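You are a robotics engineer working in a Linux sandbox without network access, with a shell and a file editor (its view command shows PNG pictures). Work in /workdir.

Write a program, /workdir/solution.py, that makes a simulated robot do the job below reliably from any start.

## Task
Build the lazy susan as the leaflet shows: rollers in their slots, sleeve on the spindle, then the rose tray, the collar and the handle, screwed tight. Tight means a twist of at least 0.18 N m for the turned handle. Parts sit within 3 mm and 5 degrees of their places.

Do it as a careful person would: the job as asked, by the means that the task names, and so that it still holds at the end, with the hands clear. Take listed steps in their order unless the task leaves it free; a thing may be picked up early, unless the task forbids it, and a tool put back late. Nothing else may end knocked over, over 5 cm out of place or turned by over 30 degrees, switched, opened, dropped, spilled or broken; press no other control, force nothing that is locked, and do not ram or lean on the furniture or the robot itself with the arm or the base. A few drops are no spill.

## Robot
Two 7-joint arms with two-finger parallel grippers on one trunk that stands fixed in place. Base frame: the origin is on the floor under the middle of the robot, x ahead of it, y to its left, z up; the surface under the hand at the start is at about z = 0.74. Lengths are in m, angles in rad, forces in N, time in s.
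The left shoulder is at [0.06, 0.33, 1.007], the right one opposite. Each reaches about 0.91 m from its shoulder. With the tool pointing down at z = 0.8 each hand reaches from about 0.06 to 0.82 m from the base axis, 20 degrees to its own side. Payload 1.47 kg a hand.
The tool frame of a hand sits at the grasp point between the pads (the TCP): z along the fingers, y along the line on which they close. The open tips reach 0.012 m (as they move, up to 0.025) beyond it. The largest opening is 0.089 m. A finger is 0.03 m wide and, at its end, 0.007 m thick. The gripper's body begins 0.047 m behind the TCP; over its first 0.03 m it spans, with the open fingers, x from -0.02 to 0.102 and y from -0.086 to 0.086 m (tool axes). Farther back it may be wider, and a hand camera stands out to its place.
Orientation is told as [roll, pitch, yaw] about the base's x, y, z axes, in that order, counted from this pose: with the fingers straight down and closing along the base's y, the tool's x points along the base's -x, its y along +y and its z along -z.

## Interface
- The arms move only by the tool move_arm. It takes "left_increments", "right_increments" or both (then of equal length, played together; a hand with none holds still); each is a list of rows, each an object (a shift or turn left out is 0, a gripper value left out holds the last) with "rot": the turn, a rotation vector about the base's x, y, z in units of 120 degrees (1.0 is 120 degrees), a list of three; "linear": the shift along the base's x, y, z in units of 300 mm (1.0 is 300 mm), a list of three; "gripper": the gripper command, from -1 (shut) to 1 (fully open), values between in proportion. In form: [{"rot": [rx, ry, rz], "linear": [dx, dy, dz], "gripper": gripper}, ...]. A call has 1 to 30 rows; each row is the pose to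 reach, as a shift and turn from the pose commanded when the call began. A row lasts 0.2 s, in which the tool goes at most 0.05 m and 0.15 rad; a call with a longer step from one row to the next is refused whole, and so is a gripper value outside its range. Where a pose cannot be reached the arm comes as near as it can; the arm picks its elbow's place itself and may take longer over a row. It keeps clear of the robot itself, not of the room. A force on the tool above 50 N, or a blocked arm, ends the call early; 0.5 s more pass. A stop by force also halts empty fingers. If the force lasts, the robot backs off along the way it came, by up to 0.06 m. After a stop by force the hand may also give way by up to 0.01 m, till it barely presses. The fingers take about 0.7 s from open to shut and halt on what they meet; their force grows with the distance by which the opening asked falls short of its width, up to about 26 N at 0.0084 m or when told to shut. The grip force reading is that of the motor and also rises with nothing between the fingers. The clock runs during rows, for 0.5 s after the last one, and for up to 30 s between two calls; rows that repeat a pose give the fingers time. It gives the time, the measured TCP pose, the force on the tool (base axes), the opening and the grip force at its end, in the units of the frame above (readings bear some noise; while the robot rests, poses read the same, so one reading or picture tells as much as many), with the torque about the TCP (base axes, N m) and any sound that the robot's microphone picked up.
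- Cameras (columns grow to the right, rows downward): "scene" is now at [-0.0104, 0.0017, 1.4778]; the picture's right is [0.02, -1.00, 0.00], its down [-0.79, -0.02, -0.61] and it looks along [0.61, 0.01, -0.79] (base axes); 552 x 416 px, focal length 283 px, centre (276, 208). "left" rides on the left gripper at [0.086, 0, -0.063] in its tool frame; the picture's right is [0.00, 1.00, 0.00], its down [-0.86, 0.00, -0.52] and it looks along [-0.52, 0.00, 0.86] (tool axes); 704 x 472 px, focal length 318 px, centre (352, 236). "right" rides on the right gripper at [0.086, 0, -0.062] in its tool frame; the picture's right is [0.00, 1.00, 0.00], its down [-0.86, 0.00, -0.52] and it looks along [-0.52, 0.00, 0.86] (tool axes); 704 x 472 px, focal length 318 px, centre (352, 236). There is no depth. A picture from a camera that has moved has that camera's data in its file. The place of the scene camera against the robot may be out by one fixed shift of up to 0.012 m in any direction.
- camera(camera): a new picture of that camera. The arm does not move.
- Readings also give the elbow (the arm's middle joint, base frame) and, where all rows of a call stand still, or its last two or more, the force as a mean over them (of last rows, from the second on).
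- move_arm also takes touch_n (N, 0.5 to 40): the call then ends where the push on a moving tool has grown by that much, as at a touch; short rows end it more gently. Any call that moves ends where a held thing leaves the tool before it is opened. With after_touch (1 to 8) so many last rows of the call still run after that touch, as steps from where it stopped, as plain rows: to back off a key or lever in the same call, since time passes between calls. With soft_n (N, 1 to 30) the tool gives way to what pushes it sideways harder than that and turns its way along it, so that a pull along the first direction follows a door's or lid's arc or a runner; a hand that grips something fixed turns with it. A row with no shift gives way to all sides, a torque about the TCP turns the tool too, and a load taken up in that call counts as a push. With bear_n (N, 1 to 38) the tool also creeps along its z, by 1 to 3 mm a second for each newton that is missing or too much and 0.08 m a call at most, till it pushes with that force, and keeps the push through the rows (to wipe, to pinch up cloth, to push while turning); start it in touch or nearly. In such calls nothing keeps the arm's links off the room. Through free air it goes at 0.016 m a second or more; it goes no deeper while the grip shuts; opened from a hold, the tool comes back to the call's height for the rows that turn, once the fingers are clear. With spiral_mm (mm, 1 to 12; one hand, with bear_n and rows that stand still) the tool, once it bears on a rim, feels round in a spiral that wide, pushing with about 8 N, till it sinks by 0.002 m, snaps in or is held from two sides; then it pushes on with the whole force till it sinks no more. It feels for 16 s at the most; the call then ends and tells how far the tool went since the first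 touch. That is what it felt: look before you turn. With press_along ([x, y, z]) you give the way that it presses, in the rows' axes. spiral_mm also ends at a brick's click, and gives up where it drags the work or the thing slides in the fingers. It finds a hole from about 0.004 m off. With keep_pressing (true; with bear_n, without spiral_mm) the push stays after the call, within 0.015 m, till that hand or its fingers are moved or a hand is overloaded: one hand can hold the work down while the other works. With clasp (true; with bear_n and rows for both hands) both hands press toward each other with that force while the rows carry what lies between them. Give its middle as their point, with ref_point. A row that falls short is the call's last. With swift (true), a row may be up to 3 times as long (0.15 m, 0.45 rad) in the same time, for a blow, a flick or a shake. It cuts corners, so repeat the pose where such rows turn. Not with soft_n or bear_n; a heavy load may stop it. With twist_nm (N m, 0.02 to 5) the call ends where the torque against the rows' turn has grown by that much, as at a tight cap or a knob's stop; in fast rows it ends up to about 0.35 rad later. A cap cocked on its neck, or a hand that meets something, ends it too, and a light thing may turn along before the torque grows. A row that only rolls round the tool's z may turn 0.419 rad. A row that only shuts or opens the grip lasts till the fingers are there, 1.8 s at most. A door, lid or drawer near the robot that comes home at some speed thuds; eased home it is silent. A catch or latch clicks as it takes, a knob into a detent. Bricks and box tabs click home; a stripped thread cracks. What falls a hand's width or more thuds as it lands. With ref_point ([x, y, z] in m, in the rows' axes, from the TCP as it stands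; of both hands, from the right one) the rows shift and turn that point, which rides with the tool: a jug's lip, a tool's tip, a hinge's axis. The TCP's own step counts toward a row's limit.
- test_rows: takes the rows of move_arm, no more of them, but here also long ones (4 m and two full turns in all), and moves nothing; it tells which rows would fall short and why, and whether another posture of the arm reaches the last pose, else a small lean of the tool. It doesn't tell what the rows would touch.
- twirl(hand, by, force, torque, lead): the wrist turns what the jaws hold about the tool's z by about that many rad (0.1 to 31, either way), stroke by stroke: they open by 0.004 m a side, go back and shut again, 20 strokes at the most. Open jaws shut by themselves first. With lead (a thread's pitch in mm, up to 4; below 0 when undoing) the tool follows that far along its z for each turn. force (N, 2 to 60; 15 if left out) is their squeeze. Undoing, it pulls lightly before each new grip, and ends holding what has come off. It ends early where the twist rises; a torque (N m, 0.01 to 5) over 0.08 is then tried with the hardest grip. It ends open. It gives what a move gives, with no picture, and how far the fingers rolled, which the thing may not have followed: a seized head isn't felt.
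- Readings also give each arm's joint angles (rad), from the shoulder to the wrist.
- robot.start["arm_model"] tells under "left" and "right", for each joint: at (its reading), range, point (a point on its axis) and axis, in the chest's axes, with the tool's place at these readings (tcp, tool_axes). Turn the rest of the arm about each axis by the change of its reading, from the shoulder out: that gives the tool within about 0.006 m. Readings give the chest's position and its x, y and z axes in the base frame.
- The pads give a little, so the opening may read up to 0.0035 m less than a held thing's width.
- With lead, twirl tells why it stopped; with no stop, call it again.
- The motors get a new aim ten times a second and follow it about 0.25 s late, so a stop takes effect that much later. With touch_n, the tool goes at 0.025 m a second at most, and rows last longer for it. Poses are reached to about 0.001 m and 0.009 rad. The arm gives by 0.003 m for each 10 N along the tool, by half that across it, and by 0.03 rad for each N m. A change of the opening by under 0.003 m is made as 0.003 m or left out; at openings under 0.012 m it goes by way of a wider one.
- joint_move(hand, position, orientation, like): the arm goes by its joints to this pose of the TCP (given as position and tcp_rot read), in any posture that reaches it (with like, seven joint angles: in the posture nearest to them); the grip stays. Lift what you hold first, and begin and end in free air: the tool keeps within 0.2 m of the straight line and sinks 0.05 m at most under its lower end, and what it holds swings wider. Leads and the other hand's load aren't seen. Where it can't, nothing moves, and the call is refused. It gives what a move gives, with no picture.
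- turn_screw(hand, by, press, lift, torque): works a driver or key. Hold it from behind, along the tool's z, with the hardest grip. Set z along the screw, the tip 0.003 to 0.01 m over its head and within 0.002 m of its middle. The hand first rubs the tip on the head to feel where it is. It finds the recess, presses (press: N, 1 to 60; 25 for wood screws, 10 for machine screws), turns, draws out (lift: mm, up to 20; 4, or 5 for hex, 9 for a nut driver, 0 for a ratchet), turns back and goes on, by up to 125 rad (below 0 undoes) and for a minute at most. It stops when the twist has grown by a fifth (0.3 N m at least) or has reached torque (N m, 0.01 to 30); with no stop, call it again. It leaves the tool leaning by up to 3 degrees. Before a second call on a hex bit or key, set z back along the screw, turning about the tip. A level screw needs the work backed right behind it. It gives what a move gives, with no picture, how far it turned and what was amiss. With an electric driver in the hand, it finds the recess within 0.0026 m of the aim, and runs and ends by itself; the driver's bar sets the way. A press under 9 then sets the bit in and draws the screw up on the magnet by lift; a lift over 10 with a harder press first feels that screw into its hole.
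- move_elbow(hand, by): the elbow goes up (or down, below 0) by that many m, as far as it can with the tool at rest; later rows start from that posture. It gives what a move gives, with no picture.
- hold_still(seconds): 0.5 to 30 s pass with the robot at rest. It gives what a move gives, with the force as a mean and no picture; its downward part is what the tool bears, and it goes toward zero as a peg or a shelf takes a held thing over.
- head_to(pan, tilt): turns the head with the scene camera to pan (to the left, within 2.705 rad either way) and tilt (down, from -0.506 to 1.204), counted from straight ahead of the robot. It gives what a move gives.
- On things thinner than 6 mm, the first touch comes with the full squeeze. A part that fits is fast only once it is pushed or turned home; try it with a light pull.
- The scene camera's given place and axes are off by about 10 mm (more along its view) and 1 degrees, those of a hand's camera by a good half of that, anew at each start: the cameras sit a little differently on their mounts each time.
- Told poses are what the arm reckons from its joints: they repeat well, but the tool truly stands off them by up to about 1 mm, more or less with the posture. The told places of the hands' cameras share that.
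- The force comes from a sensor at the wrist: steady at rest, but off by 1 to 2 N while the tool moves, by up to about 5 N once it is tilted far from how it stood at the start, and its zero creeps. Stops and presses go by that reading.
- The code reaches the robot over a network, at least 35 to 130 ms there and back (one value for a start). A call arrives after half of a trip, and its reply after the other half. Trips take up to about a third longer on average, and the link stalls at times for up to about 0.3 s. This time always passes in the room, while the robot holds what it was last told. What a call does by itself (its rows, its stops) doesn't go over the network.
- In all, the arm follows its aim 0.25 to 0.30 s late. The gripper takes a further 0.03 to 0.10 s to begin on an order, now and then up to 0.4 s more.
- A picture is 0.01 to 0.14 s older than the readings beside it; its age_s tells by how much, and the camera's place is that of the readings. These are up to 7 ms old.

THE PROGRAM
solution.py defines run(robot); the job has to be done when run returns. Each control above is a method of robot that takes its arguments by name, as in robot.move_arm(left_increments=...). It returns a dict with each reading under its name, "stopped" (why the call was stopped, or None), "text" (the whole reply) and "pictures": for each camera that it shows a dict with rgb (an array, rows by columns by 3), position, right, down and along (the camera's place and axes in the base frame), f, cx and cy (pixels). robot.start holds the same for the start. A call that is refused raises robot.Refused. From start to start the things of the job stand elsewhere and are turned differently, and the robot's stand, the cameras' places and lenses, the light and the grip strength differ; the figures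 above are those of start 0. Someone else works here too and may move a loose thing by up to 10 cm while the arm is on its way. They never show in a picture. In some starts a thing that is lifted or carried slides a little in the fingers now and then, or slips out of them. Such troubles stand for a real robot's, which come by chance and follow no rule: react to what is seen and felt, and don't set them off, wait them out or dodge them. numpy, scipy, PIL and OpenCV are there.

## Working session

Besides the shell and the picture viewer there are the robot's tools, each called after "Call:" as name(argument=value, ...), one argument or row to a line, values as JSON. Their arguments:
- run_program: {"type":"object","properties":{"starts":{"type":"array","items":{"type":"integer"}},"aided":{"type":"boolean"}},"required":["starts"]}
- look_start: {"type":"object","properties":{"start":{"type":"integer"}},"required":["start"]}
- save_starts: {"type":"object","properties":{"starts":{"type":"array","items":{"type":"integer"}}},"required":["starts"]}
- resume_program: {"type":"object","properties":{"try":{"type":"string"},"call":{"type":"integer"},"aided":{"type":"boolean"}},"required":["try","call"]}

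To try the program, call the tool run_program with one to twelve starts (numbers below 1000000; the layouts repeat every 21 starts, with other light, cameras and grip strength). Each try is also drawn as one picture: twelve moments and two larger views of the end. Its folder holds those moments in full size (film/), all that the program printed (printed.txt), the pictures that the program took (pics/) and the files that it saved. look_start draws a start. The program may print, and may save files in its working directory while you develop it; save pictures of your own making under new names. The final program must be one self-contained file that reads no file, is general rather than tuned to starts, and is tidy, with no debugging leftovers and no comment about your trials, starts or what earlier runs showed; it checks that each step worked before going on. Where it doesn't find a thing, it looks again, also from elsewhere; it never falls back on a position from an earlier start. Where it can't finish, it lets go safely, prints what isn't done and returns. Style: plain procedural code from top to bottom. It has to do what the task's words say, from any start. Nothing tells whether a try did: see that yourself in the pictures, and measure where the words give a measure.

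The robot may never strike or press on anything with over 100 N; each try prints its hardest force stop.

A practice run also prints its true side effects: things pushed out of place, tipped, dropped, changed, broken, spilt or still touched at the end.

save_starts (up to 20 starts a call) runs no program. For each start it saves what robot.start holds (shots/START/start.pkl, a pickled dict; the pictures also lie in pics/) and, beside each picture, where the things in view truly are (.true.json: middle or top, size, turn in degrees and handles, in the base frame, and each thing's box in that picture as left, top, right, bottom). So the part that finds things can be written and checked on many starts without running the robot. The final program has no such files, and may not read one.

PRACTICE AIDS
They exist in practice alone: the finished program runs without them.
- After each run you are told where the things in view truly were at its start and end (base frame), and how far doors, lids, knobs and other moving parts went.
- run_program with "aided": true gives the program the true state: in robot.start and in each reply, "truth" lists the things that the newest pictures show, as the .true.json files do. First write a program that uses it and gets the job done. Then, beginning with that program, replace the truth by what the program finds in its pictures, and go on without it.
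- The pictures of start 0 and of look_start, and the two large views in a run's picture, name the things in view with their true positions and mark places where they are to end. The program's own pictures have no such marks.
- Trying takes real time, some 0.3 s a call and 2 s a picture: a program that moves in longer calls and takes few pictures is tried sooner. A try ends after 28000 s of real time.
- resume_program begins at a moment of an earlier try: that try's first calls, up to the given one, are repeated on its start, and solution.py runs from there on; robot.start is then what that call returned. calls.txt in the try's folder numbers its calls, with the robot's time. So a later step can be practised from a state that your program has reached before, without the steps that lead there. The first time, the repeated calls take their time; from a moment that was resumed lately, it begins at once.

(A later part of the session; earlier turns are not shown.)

```bash
cd /workdir; rm -rf src_v3; cp -r src src_v3; awk 'length>120 {print FILENAME":"FNR": "length}' src/*.py | wc -l; awk 'length>120 {print FILENAME":"FNR": "$0}' src/*.py; which black autopep8 yapf ruff pyflakes; cat dev/ed.py
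```

```text
58
src/p0_head.py:67: # The height of a part's middle over the base's top when it is in place, and how far above that it first meets something.
src/p0_head.py:165:         return [make_part('roller', middle + k * RACK_PITCH * heading(angle), heading(angle + math.pi / 2)) for k in (-1, 0, 1)]
src/p0_head.py:171:     """The height of the board, the rack, the base or the table under each point; beyond the table's free side, the floor."""
src/p0_head.py:210:     return np.linalg.norm(part['middle'] - other['middle']), min(angle, math.pi - angle) if part['name'] in REVERSIBLE else angle
src/p1_arm.py:99:     back, shifts = unit((arm_chain(hand, np.zeros((1, 7)))[2][0, 0] - place) * [1, 1, 0]), np.array([0, 0.02, 0.04, 0.07, 0.1, -0.05])
src/p1_arm.py:112:     stopped = command('joint_move', hand=hand, position=arrive[0].tolist(), orientation=turn.tolist(), like=joints.tolist())
src/p2_vision.py:64:     return pixels, normals * np.copysign(1, (normals * (project(shot, points + 1e-4 * outward) - pixels)).sum(1))[:, None]
src/p2_vision.py:134:     return np.array([points @ frame.T + part['middle'], tangents @ frame.T, (radial * rows[6] + UP * rows[7]) @ frame.T])
src/p2_vision.py:174:         part = dict(part, middle=part['middle'] + step[:3], axis=turn_by(across @ step[3:]) @ part['axis'], quality=quality)
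src/p2_vision.py:240:         matches = [match_edges(mounted(shot, mount), shot['grey'], outline, reach) for shot, outline in zip(shots, outlines)]
src/p2_vision.py:244:             return np.concatenate([edge_errors(mounted(shot, trial), outline[0] + np.sign(outline[0]) * [0, wider, 0], match)
src/p3_find.py:39:                and misfit(part, seat)[1] < (0.035 if part['name'] == 'tray' else 0.08) for seat in seats_of(part['name']))
src/p3_find.py:43:     return part['name'] == 'roller' and any(alike(part, slot, 0.002, 0.05) for slot in slots_of(state['plates']['rack']))
src/p3_find.py:127:     """Where a shot has the part's colour (1), another one (0), or the fingers (-1); specks and glints are smoothed over."""
src/p3_find.py:135:     return np.where(fingers, -1, cv2.morphologyEx(mask, cv2.MORPH_CLOSE, cv2.getStructuringElement(cv2.MORPH_ELLIPSE, (gap, gap))))
src/p3_find.py:139:     """How well the part's silhouettes cover patches of the masks, from 0 to 1, and how many shots' worth of it is in view."""
src/p3_find.py:176:     """Whether a roller lies right in a slot: its colour shows where its wheel would, and nowhere else on the top round it."""
src/p3_find.py:181:     solid = (np.minimum(beyond_edge(offsets, (7.7, 16)), beyond_edge(offsets, (16, 3))) > 1.5) & (ground(top) > slot['middle'][2])
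src/p3_find.py:201:         guesses += [make_part(name, [*find_patch(shot, name, height)[0], height]) for shot in shots for height in (0.765, 0.8)]
src/p3_find.py:202:         guesses += likeliest([make_part(name, state['plates']['base']['middle'] + distance * way + height * UP, UP + slope * way)
src/p3_find.py:203:                               for way in map(heading, np.arange(16) * math.pi / 8) for distance, height, slope in TRAY_LEANS], 8)
src/p3_find.py:208:             if over_table(place) and 0.0001 < size * ((place - shot['eye']) @ shot['axes'][:, 2] / shot['f']) ** 2 < 0.005:
src/p3_find.py:212:         guesses += likeliest([make_part(name, seat + UP * rise) for rise in np.arange(0, ENTRIES[name] + 0.002, 0.004)], 1)
src/p3_find.py:219:     reaches, shift, turn = ((24, 16, 10, 6, 4, 3, 2), 0.008, 0.1) if name == 'tray' else ((10, 8, 6, 4, 3, 2), 0.002, 0.2)
src/p3_find.py:226:         guesses = [make_part(name, best['middle'] + state['dice'].normal(0, shift, 3), best['axis'] + state['dice'].normal(0, turn, 3))
src/p3_find.py:232:     """The part measured again as exactly upright, if the spindle runs through it or it stands nearly so on its ground."""
src/p3_find.py:234:     if name in ('sleeve', 'collar', 'handle') and apart(part['middle'], top) < 0.005 and part['middle'][2] < top[2] + half_length(name) - 0.003:
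src/p3_find.py:238:     upright = make_part(name, np.append(part['middle'][:2], height_at(heights, section_rings(part)).max() + half_length(name)))
src/p3_find.py:251:     explained = found + [part for part in others if {name, part['name']} == {'sleeve', 'collar'} and not is_seated(part)]
src/p3_find.py:254:             cv2.fillConvexPoly(mask, cv2.convexHull(project(shot, section_rings(part)).reshape(-1, 2).astype(np.int32)), -1)
src/p4_plan.py:9:     for depth, aside, lean in itertools.product(depths, (0, -0.01, 0.01), np.radians(range(-most_lean, most_lean + 1, 15))):
src/p4_plan.py:11:         cost = (1.5 if name == 'collar' else 0.6) * abs(lean) + 30 * abs(aside) + 0.5 * (1 - depth / depths[0]) + 2 * (name == 'roller')
src/p4_plan.py:12:         holds.append(dict(make_part(name, [aside, 0, tip_reach(width) - depth] - height * axis, axis), width=width, cost=cost))
src/p4_plan.py:16:                        cost=100 * (short - 0.005) + 30 * abs(aside)) for short in (0.005, 0.007) for aside in (0, -0.008, 0.008)]
src/p4_plan.py:30:     points = places[open_to, None] + np.vstack([gripper_points(opening) for opening in openings]) @ tools[open_to].transpose(0, 2, 1)
src/p4_plan.py:36:         (low, low_cost), (high, high_cost) = (postures(hand, places[open_to] + UP * up, tools[open_to]) for up in (0, rise))
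src/p4_plan.py:52:     costs = pose_costs(hand, places, tools, (hold['width'], hold['width'] + FINGER_ROOM), maps, goals[0].get('rise', HOVER))
src/p4_plan.py:56:     costs += chance * (state['dice'].random() + np.cos(state['dice'].uniform(0, 2 * math.pi) + np.arange(len(costs)) * math.pi / 36) + 1)
src/p4_plan.py:62:     """A roller in or a little over each free slot: the knuckles and the pads' corners may keep it from going right in."""
src/p4_plan.py:64:     return [dict(slot, middle=slot['middle'] + UP * drop, axis=turn_by(lean * np.cross(slot['axis'], UP)) @ slot['axis'],
src/p4_plan.py:83:     places = [state['plates']['board']['middle'] + [ahead, aside, 0] for ahead in (-0.22, -0.285) for aside in (-0.1, -0.2, 0, 0.1)]
src/p4_plan.py:127:     picks = [k * len(rolls) + np.argmin(costs[side, k]) for k in (first, (first + 6) % 24) if np.isfinite(costs[side, k]).any()]
src/p5_job.py:22:     return np.linalg.norm(rise[:2]) < slack and -0.004 < rise[2] < ENTRIES[part['name']] + 0.002 and part['axis'][2] > 0.99
src/p5_job.py:38:                 move_base(dict(base, middle=np.append((fit if fit['quality'] > 0.5 else guess)['middle'][:2], base['middle'][2])))
src/p5_job.py:60:         ranked = sorted(found + kept, key=lambda part: (not part['sure'], apart(part['middle'], place) > 0.08, -part['score']))
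src/p5_job.py:61:         distinct = [part for k, part in enumerate(ranked) if all(misfit(part, other)[0] > 0.012 for other in ranked[:k])]
src/p5_job.py:112:             state['grey'][hand] = np.median(sample(tints(shots[-1]), project(shots[-1], table[~hidden(shots[-1], table)])), 0)
src/p5_job.py:163:     seen = fit_part(part, [shot], all_but(part), doubt=(0.003, 0.003, 0.0001, 0.005, 0.005, 0.005), reaches=(8, 5, 3, 2))
src/p5_job.py:205:     floor = np.maximum(widened(height_map(state['parts']), 0.02) + 0.012, TOPS['board'] + 2 * half_length('handle') + 0.007)
src/p5_job.py:208:     load = places[:, None] + np.vstack([gripper_points(hold['width']), surface_points(hold, 0.006)]) @ tools.transpose(0, 2, 1)
src/p5_job.py:228:     firm = fit_part(part, [shot], doubt=(0.0005, 0.0002, 0.001, 0.02, 0.003, 0.02), doubt_axes=tool, reaches=(8, 5, 3, 2))
src/p5_job.py:229:     guesses = [(shift, np.zeros(3)) for shift in ([0.005, 0, 0], [-0.005, 0, 0], [0, 0, 0.005], [0, 0, -0.005], [0, 0, 0.01])]
src/p5_job.py:235:         guess = dict(part, middle=contact + swung @ (part['middle'] - contact) + tool @ shift, axis=swung @ part['axis'])
src/p5_job.py:250:     """Lowers a held part into its slot or onto the spindle, feeling for the hole where it meets a rim. Tells if it went in."""
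src/p5_job.py:310:     """Brings a held part to its seat, or else sets it on the table. Tells where to look for it, and how often it balked."""
src/p5_job.py:314:         if not (pose and holding(hand, hold) and convey(hand, hold, raised(pose, goal['hover'])) and holding(hand, hold)):
src/p5_job.py:321:         as_planned = alike(hold, planned, 0.003, 0.06) and apart(base['middle'], state['plates']['base']['middle']) < 0.005
src/p5_job.py:341:     cost, pose, hand = min(((*best_pose(hand, hold, goals, maps)[:2], hand) for hand in HANDS), key=lambda choice: choice[0])
import re
def sub(f, a, b):
    s = open(f).read(); assert s.count(a) == 1, (f, a, s.count(a)); open(f, 'w').write(s.replace(a, b))
def func(f, name, new):
    s = open(f).read(); m = re.search(r'^def %s\(.*?(?=^\n\n(def |# ---)|\Z)' % name, s, re.S | re.M); assert m, name
    open(f, 'w').write(s[:m.start()] + new.lstrip('\n') + s[m.end():])
P0,P1,P2,P3,P4,P5=['/workdir/src/p%d_%s.py'%x for x in enumerate('head arm vision find plan job'.split())]which: no black in (/usr/local/sbin:/usr/local/bin:/usr/sbin:/usr/bin:/sbin:/bin)
which: no autopep8 in (/usr/local/sbin:/usr/local/bin:/usr/sbin:/usr/bin:/sbin:/bin)
which: no yapf in (/usr/local/sbin:/usr/local/bin:/usr/sbin:/usr/bin:/sbin:/bin)
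which: no ruff in (/usr/local/sbin:/usr/local/bin:/usr/sbin:/usr/bin:/sbin:/bin)
which: no pyflakes in (/usr/local/sbin:/usr/local/bin:/usr/sbin:/usr/bin:/sbin:/bin)
```

```bash
cd /workdir; for s in 25 26 28 31 32; do echo "=== $s"; ./lg runs/018_start$s 220 | grep -v "convey\|mount\|found roller\|work_in\|^  in\|picked" | sed -n '4,200p' | grep -B3 -A4 "SEARCH\|FAILED\|PUT DOWN"; done
```

```text
=== 25
  hold pic 42 handle [ 9.2  0.  26.1] az180 tilt135.0 -> handle [ 9.  -0.1 25.7] az180 tilt135.0 q1.05 o0.00 world handle [388.1 -88.6 801.2] az-163 tilt0.1 q1.05 o0.00  TRUE [388, -89, 801] y78 t1
  found handle pic 44 ['handle [387.6 -88.6 771. ] az104 tilt0.0 q0.90 o1.69 v2.0']  TRUE [387, -89, 771] y78 t0
PLAN call 260 handle [387.6 -88.6 771. ] az104 tilt0.0 q0.90 o1.69 v2.0 -> ('left', 'handle [ 0.   0.  23.9] az0 tilt180.0', 'cost0.00', 'tilt0')
  LAST LOOK FAILED
  PICK FAILED
  found handle pic 47 ['handle [355.2 -39.5 767.4] az-51 tilt131.9 q0.89 o1.58 v2.0']  TRUE [355, -41, 768] y1 t132
PLAN call 276 handle [355.2 -39.5 767.4] az-51 tilt131.9 q0.89 o1.58 v2.0 -> ('right', 'handle [13.   0.  16.9] az180 tilt90.0', 'cost1.19', 'tilt42')
  hold pic 49 handle [13.   0.  16.9] az180 tilt90.0 -> handle [13.3  0.  16. ] az-180 tilt90.0 q1.06 o0.00 world handle [388.4  11.3 789.5] az-180 tilt84.3 q1.06 o0.00  TRUE [388, 11, 789] y-81 t84
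  found handle pic 51 ['handle [387.6  11.7 757.5] az180 tilt83.5 q0.88 o1.48 v2.0']  TRUE [387, 11, 758] y-81 t84
=== 26
  found sleeve pic 12 ['sleeve [713.7 150.8 770.1] az45 tilt21.2 q0.96 o1.54 v1.0']  TRUE [713, 151, 772] y68 t0
  found collar pic 12 ['collar [593.9  14.7 750. ] az61 tilt0.0 q0.86 o1.71 v2.0']  TRUE [594, 15, 750] y89 t0
  found handle pic 12 ['handle [ 537.6 -133.   764. ] az12 tilt83.7 q0.80 o1.52 v2.0']  TRUE [538, -133, 764] y-168 t84
SEARCH sleeve [ 0.5596 -0.165   0.746 ]
  found sleeve pic 14 ['sleeve [712.8 150.6 771.7] az-112 tilt0.0 q0.96 o1.79 v2.0']  TRUE [713, 151, 772] y68 t0
PLAN call 57 roller [644.5 -45.  765.3] az90 tilt90.0 q0.00 o2.00 -> ('right', 'roller [ 0.   0.  29.1] az90 tilt90.0', 'cost0.00', 'tilt0')
  hold pic 16 roller [ 0.   0.  29.1] az90 tilt90.0 -> roller [ 0.   0.  29.1] az90 tilt90.0 world roller [533.5 208.6 809.9] az-60 tilt89.8  TRUE [515, -45, 765] y-180 t90;[580, -45, 765] y-180 t90;[534, 209, 811] y26 t
PLAN call 85 roller [579.5 -45.  765.3] az90 tilt90.0 q0.00 o2.00 -> ('right', 'roller [ 0.   0.  29.1] az90 tilt90.0', 'cost0.00', 'tilt0')
--
  found collar pic 32 ['collar [593.6  14.7 750. ] az155 tilt0.0 q0.90 o1.89 v2.0']  TRUE [594, 15, 750] y89 t0
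  found handle pic 32 ['handle [ 538.2 -138.7  764.3] az9 tilt82.1 q0.81 o1.30 v1.0']  TRUE [539, -138, 764] y-102 t83
PLAN call 173 collar [593.6  14.7 750. ] az155 tilt0.0 q0.90 o1.89 v2.0 -> ('left', 'collar [ 0.   0.  20.9] az0 tilt180.0', 'cost0.00', 'tilt0')
  PUT DOWN HERE call 184
  found collar pic 35 ['collar [424.7 -30.  744. ] az176 tilt0.0 q0.98 o1.83 v2.0']  TRUE [425, -30, 744] y89 t0
  found handle pic 35 ['handle [ 538.4 -138.9  764.2] az9 tilt82.3 q0.89 o1.59 v1.6']  TRUE [539, -138, 764] y-102 t83
PLAN call 195 tray [533.  436.7 765. ] az103 tilt0.0 q0.81 o1.66 v2.0 -> ('left', 'tray [ 0.   0.  18.6] az0 tilt180.0', 'cost0.00', 'tilt0')
  hold pic 37 tray [ 0.   0.  18.6] az0 tilt180.0 -> tray [ 0.2  0.  18.3] az71 tilt180.0 q0.87 o0.00 world tray [564.7 154.3 880. ] az46 tilt0.1 q0.87 o0.00  TRUE [565, 155, 880] y179 t0
--
  found collar pic 43 ['collar [565.4 154.3 825.6] az-168 tilt0.0 q0.69 o1.61 v2.0']  TRUE [566, 155, 826] y93 t0
  found handle pic 45 ['handle [ 538.5 -138.9  763.8] az9 tilt82.5 q0.78 o1.53 v2.0']  TRUE [539, -138, 764] y-102 t83
PLAN call 256 handle [ 538.5 -138.9  763.8] az9 tilt82.5 q0.78 o1.53 v2.0 -> ('right', 'handle [ 0.8  0.  20.1] az0 tilt135.0', 'cost0.77', 'tilt37')
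  PUT DOWN HERE call 272
  found handle pic 48 ['handle [350.1  50.5 758.2] az178 tilt81.8 q0.86 o1.56 v2.0']  TRUE [350, 50, 758] y-114 t83
PLAN call 283 handle [350.1  50.5 758.2] az178 tilt81.8 q0.86 o1.56 v2.0 -> ('right', 'handle [ 9.2  0.  20.1] az180 tilt135.0', 'cost0.47', 'tilt37')
  hold pic 50 handle [ 9.2  0.  20.1] az180 tilt135.0 -> handle [ 9.4  0.  19.9] az-180 tilt135.0 q1.05 o0.00 world handle [379.5 -44.8 801.5] az150 tilt0.3 q1.05 o0.00  TRUE [379, -45, 801] y163 t1
  found handle pic 52 ['handle [379.3 -45.  771. ] az-109 tilt0.0 q0.89 o1.69 v2.0']  TRUE [379, -45, 771] y163 t0
=== 28
  found sleeve pic 12 []  TRUE [769, 116, 772] y35 t0
  found collar pic 12 ['collar [ 653.  -163.4  750. ] az-92 tilt0.0 q0.85 o1.84 v2.0']  TRUE [653, -163, 750] y-18 t0
  found handle pic 12 ['handle [ 592.  -246.5  765.6] az67 tilt84.1 q0.85 o1.52 v1.7']  TRUE [592, -247, 764] y-112 t84
SEARCH sleeve [ 0.6101 -0.2155  0.746 ]
  found sleeve pic 14 []  TRUE [769, 116, 772] y35 t0
  found sleeve pic 16 []  TRUE [769, 116, 772] y35 t0
  found sleeve pic 18 []  TRUE [769, 116, 772] y35 t0
  found sleeve pic 20 []  TRUE [769, 116, 772] y35 t0
=== 31
  found tray pic 38 ['tray [564.7 256.3 800.3] az-29 tilt0.1 q0.85 o1.66 v2.0']  TRUE [565, 256, 801] y69 t0
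  found collar pic 38 ['collar [565.5 255.7 825.6] az-141 tilt0.0 q0.71 o1.54 v2.0']  TRUE [565, 256, 826] y85 t0
PLAN call 219 handle [592.8 -48.6 764.1] az69 tilt83.3 q0.92 o1.74 v2.0 -> ('left', 'handle [-3.5  0.  28.1] az180 tilt150.0', 'cost0.86', 'tilt54')
  LAST LOOK FAILED
  PICK FAILED
  found handle pic 41 ['handle [598.  -51.1 764. ] az66 tilt82.5 q0.88 o1.68 v2.0']  TRUE [598, -52, 764] y-45 t83
PLAN call 236 handle [598.  -51.1 764. ] az66 tilt82.5 q0.88 o1.68 v2.0 -> ('left', 'handle [-3.5  0.  28.1] az180 tilt150.0', 'cost0.86', 'tilt54')
  hold pic 43 handle [-3.5  0.  28.1] az180 tilt150.0 -> handle [-3.4 -0.1 27.6] az180 tilt150.0 q1.03 o0.00 world handle [379.6  55.5 801.3] az133 tilt0.2 q1.03 o0.00  TRUE [380, 55, 801] y-92 t1
  found handle pic 45 ['handle [380.   55.1 771. ] az44 tilt0.0 q0.81 o1.71 v2.0']  TRUE [380, 55, 771] y-92 t0
=== 32
  found sleeve pic 16 ['sleeve [ 797.2 -222.7  771.7] az-73 tilt0.0 q0.95 o1.80 v1.8']  TRUE [797, -222, 772] y142 t0
  found collar pic 16 ['collar [ 604.5 -346.1  746.9] az-90 tilt17.8 q0.87 o1.46 v1.1']  TRUE [604, -342, 749] y-166 t19
  found handle pic 16 ['handle [ 713.8 -223.7  764. ] az172 tilt84.4 q0.86 o1.66 v2.0']  TRUE [713, -223, 764] y-8 t84
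SEARCH collar [ 0.6622 -0.2696  0.746 ]
  found collar pic 18 ['collar [ 604.  -342.9  749.2] az-93 tilt18.9 q0.92 o1.83 v2.0']  TRUE [604, -342, 749] y-166 t19
PLAN call 74 roller [ 747.3 -149.6  764.8] az90 tilt90.0 q0.00 o2.00 -> ('right', 'roller [ 0.   0.  31.1] az90 tilt90.0', 'cost0.20', 'tilt5')
  hold pic 20 roller [ 0.   0.  31.1] az90 tilt90.0 -> roller [ 0.   0.  31.1] az90 tilt90.0 world roller [636.6 103.5 804.7] az-60 tilt89.9  TRUE [618, -149, 765] y180 t90;[683, -149, 765] y180 t90;[637, 104, 805] y-138
PLAN call 103 roller [ 682.3 -149.6  764.8] az90 tilt90.0 q0.00 o2.00 -> ('right', 'roller [ 0.   0.  29.1] az90 tilt90.0', 'cost0.00', 'tilt0')
```

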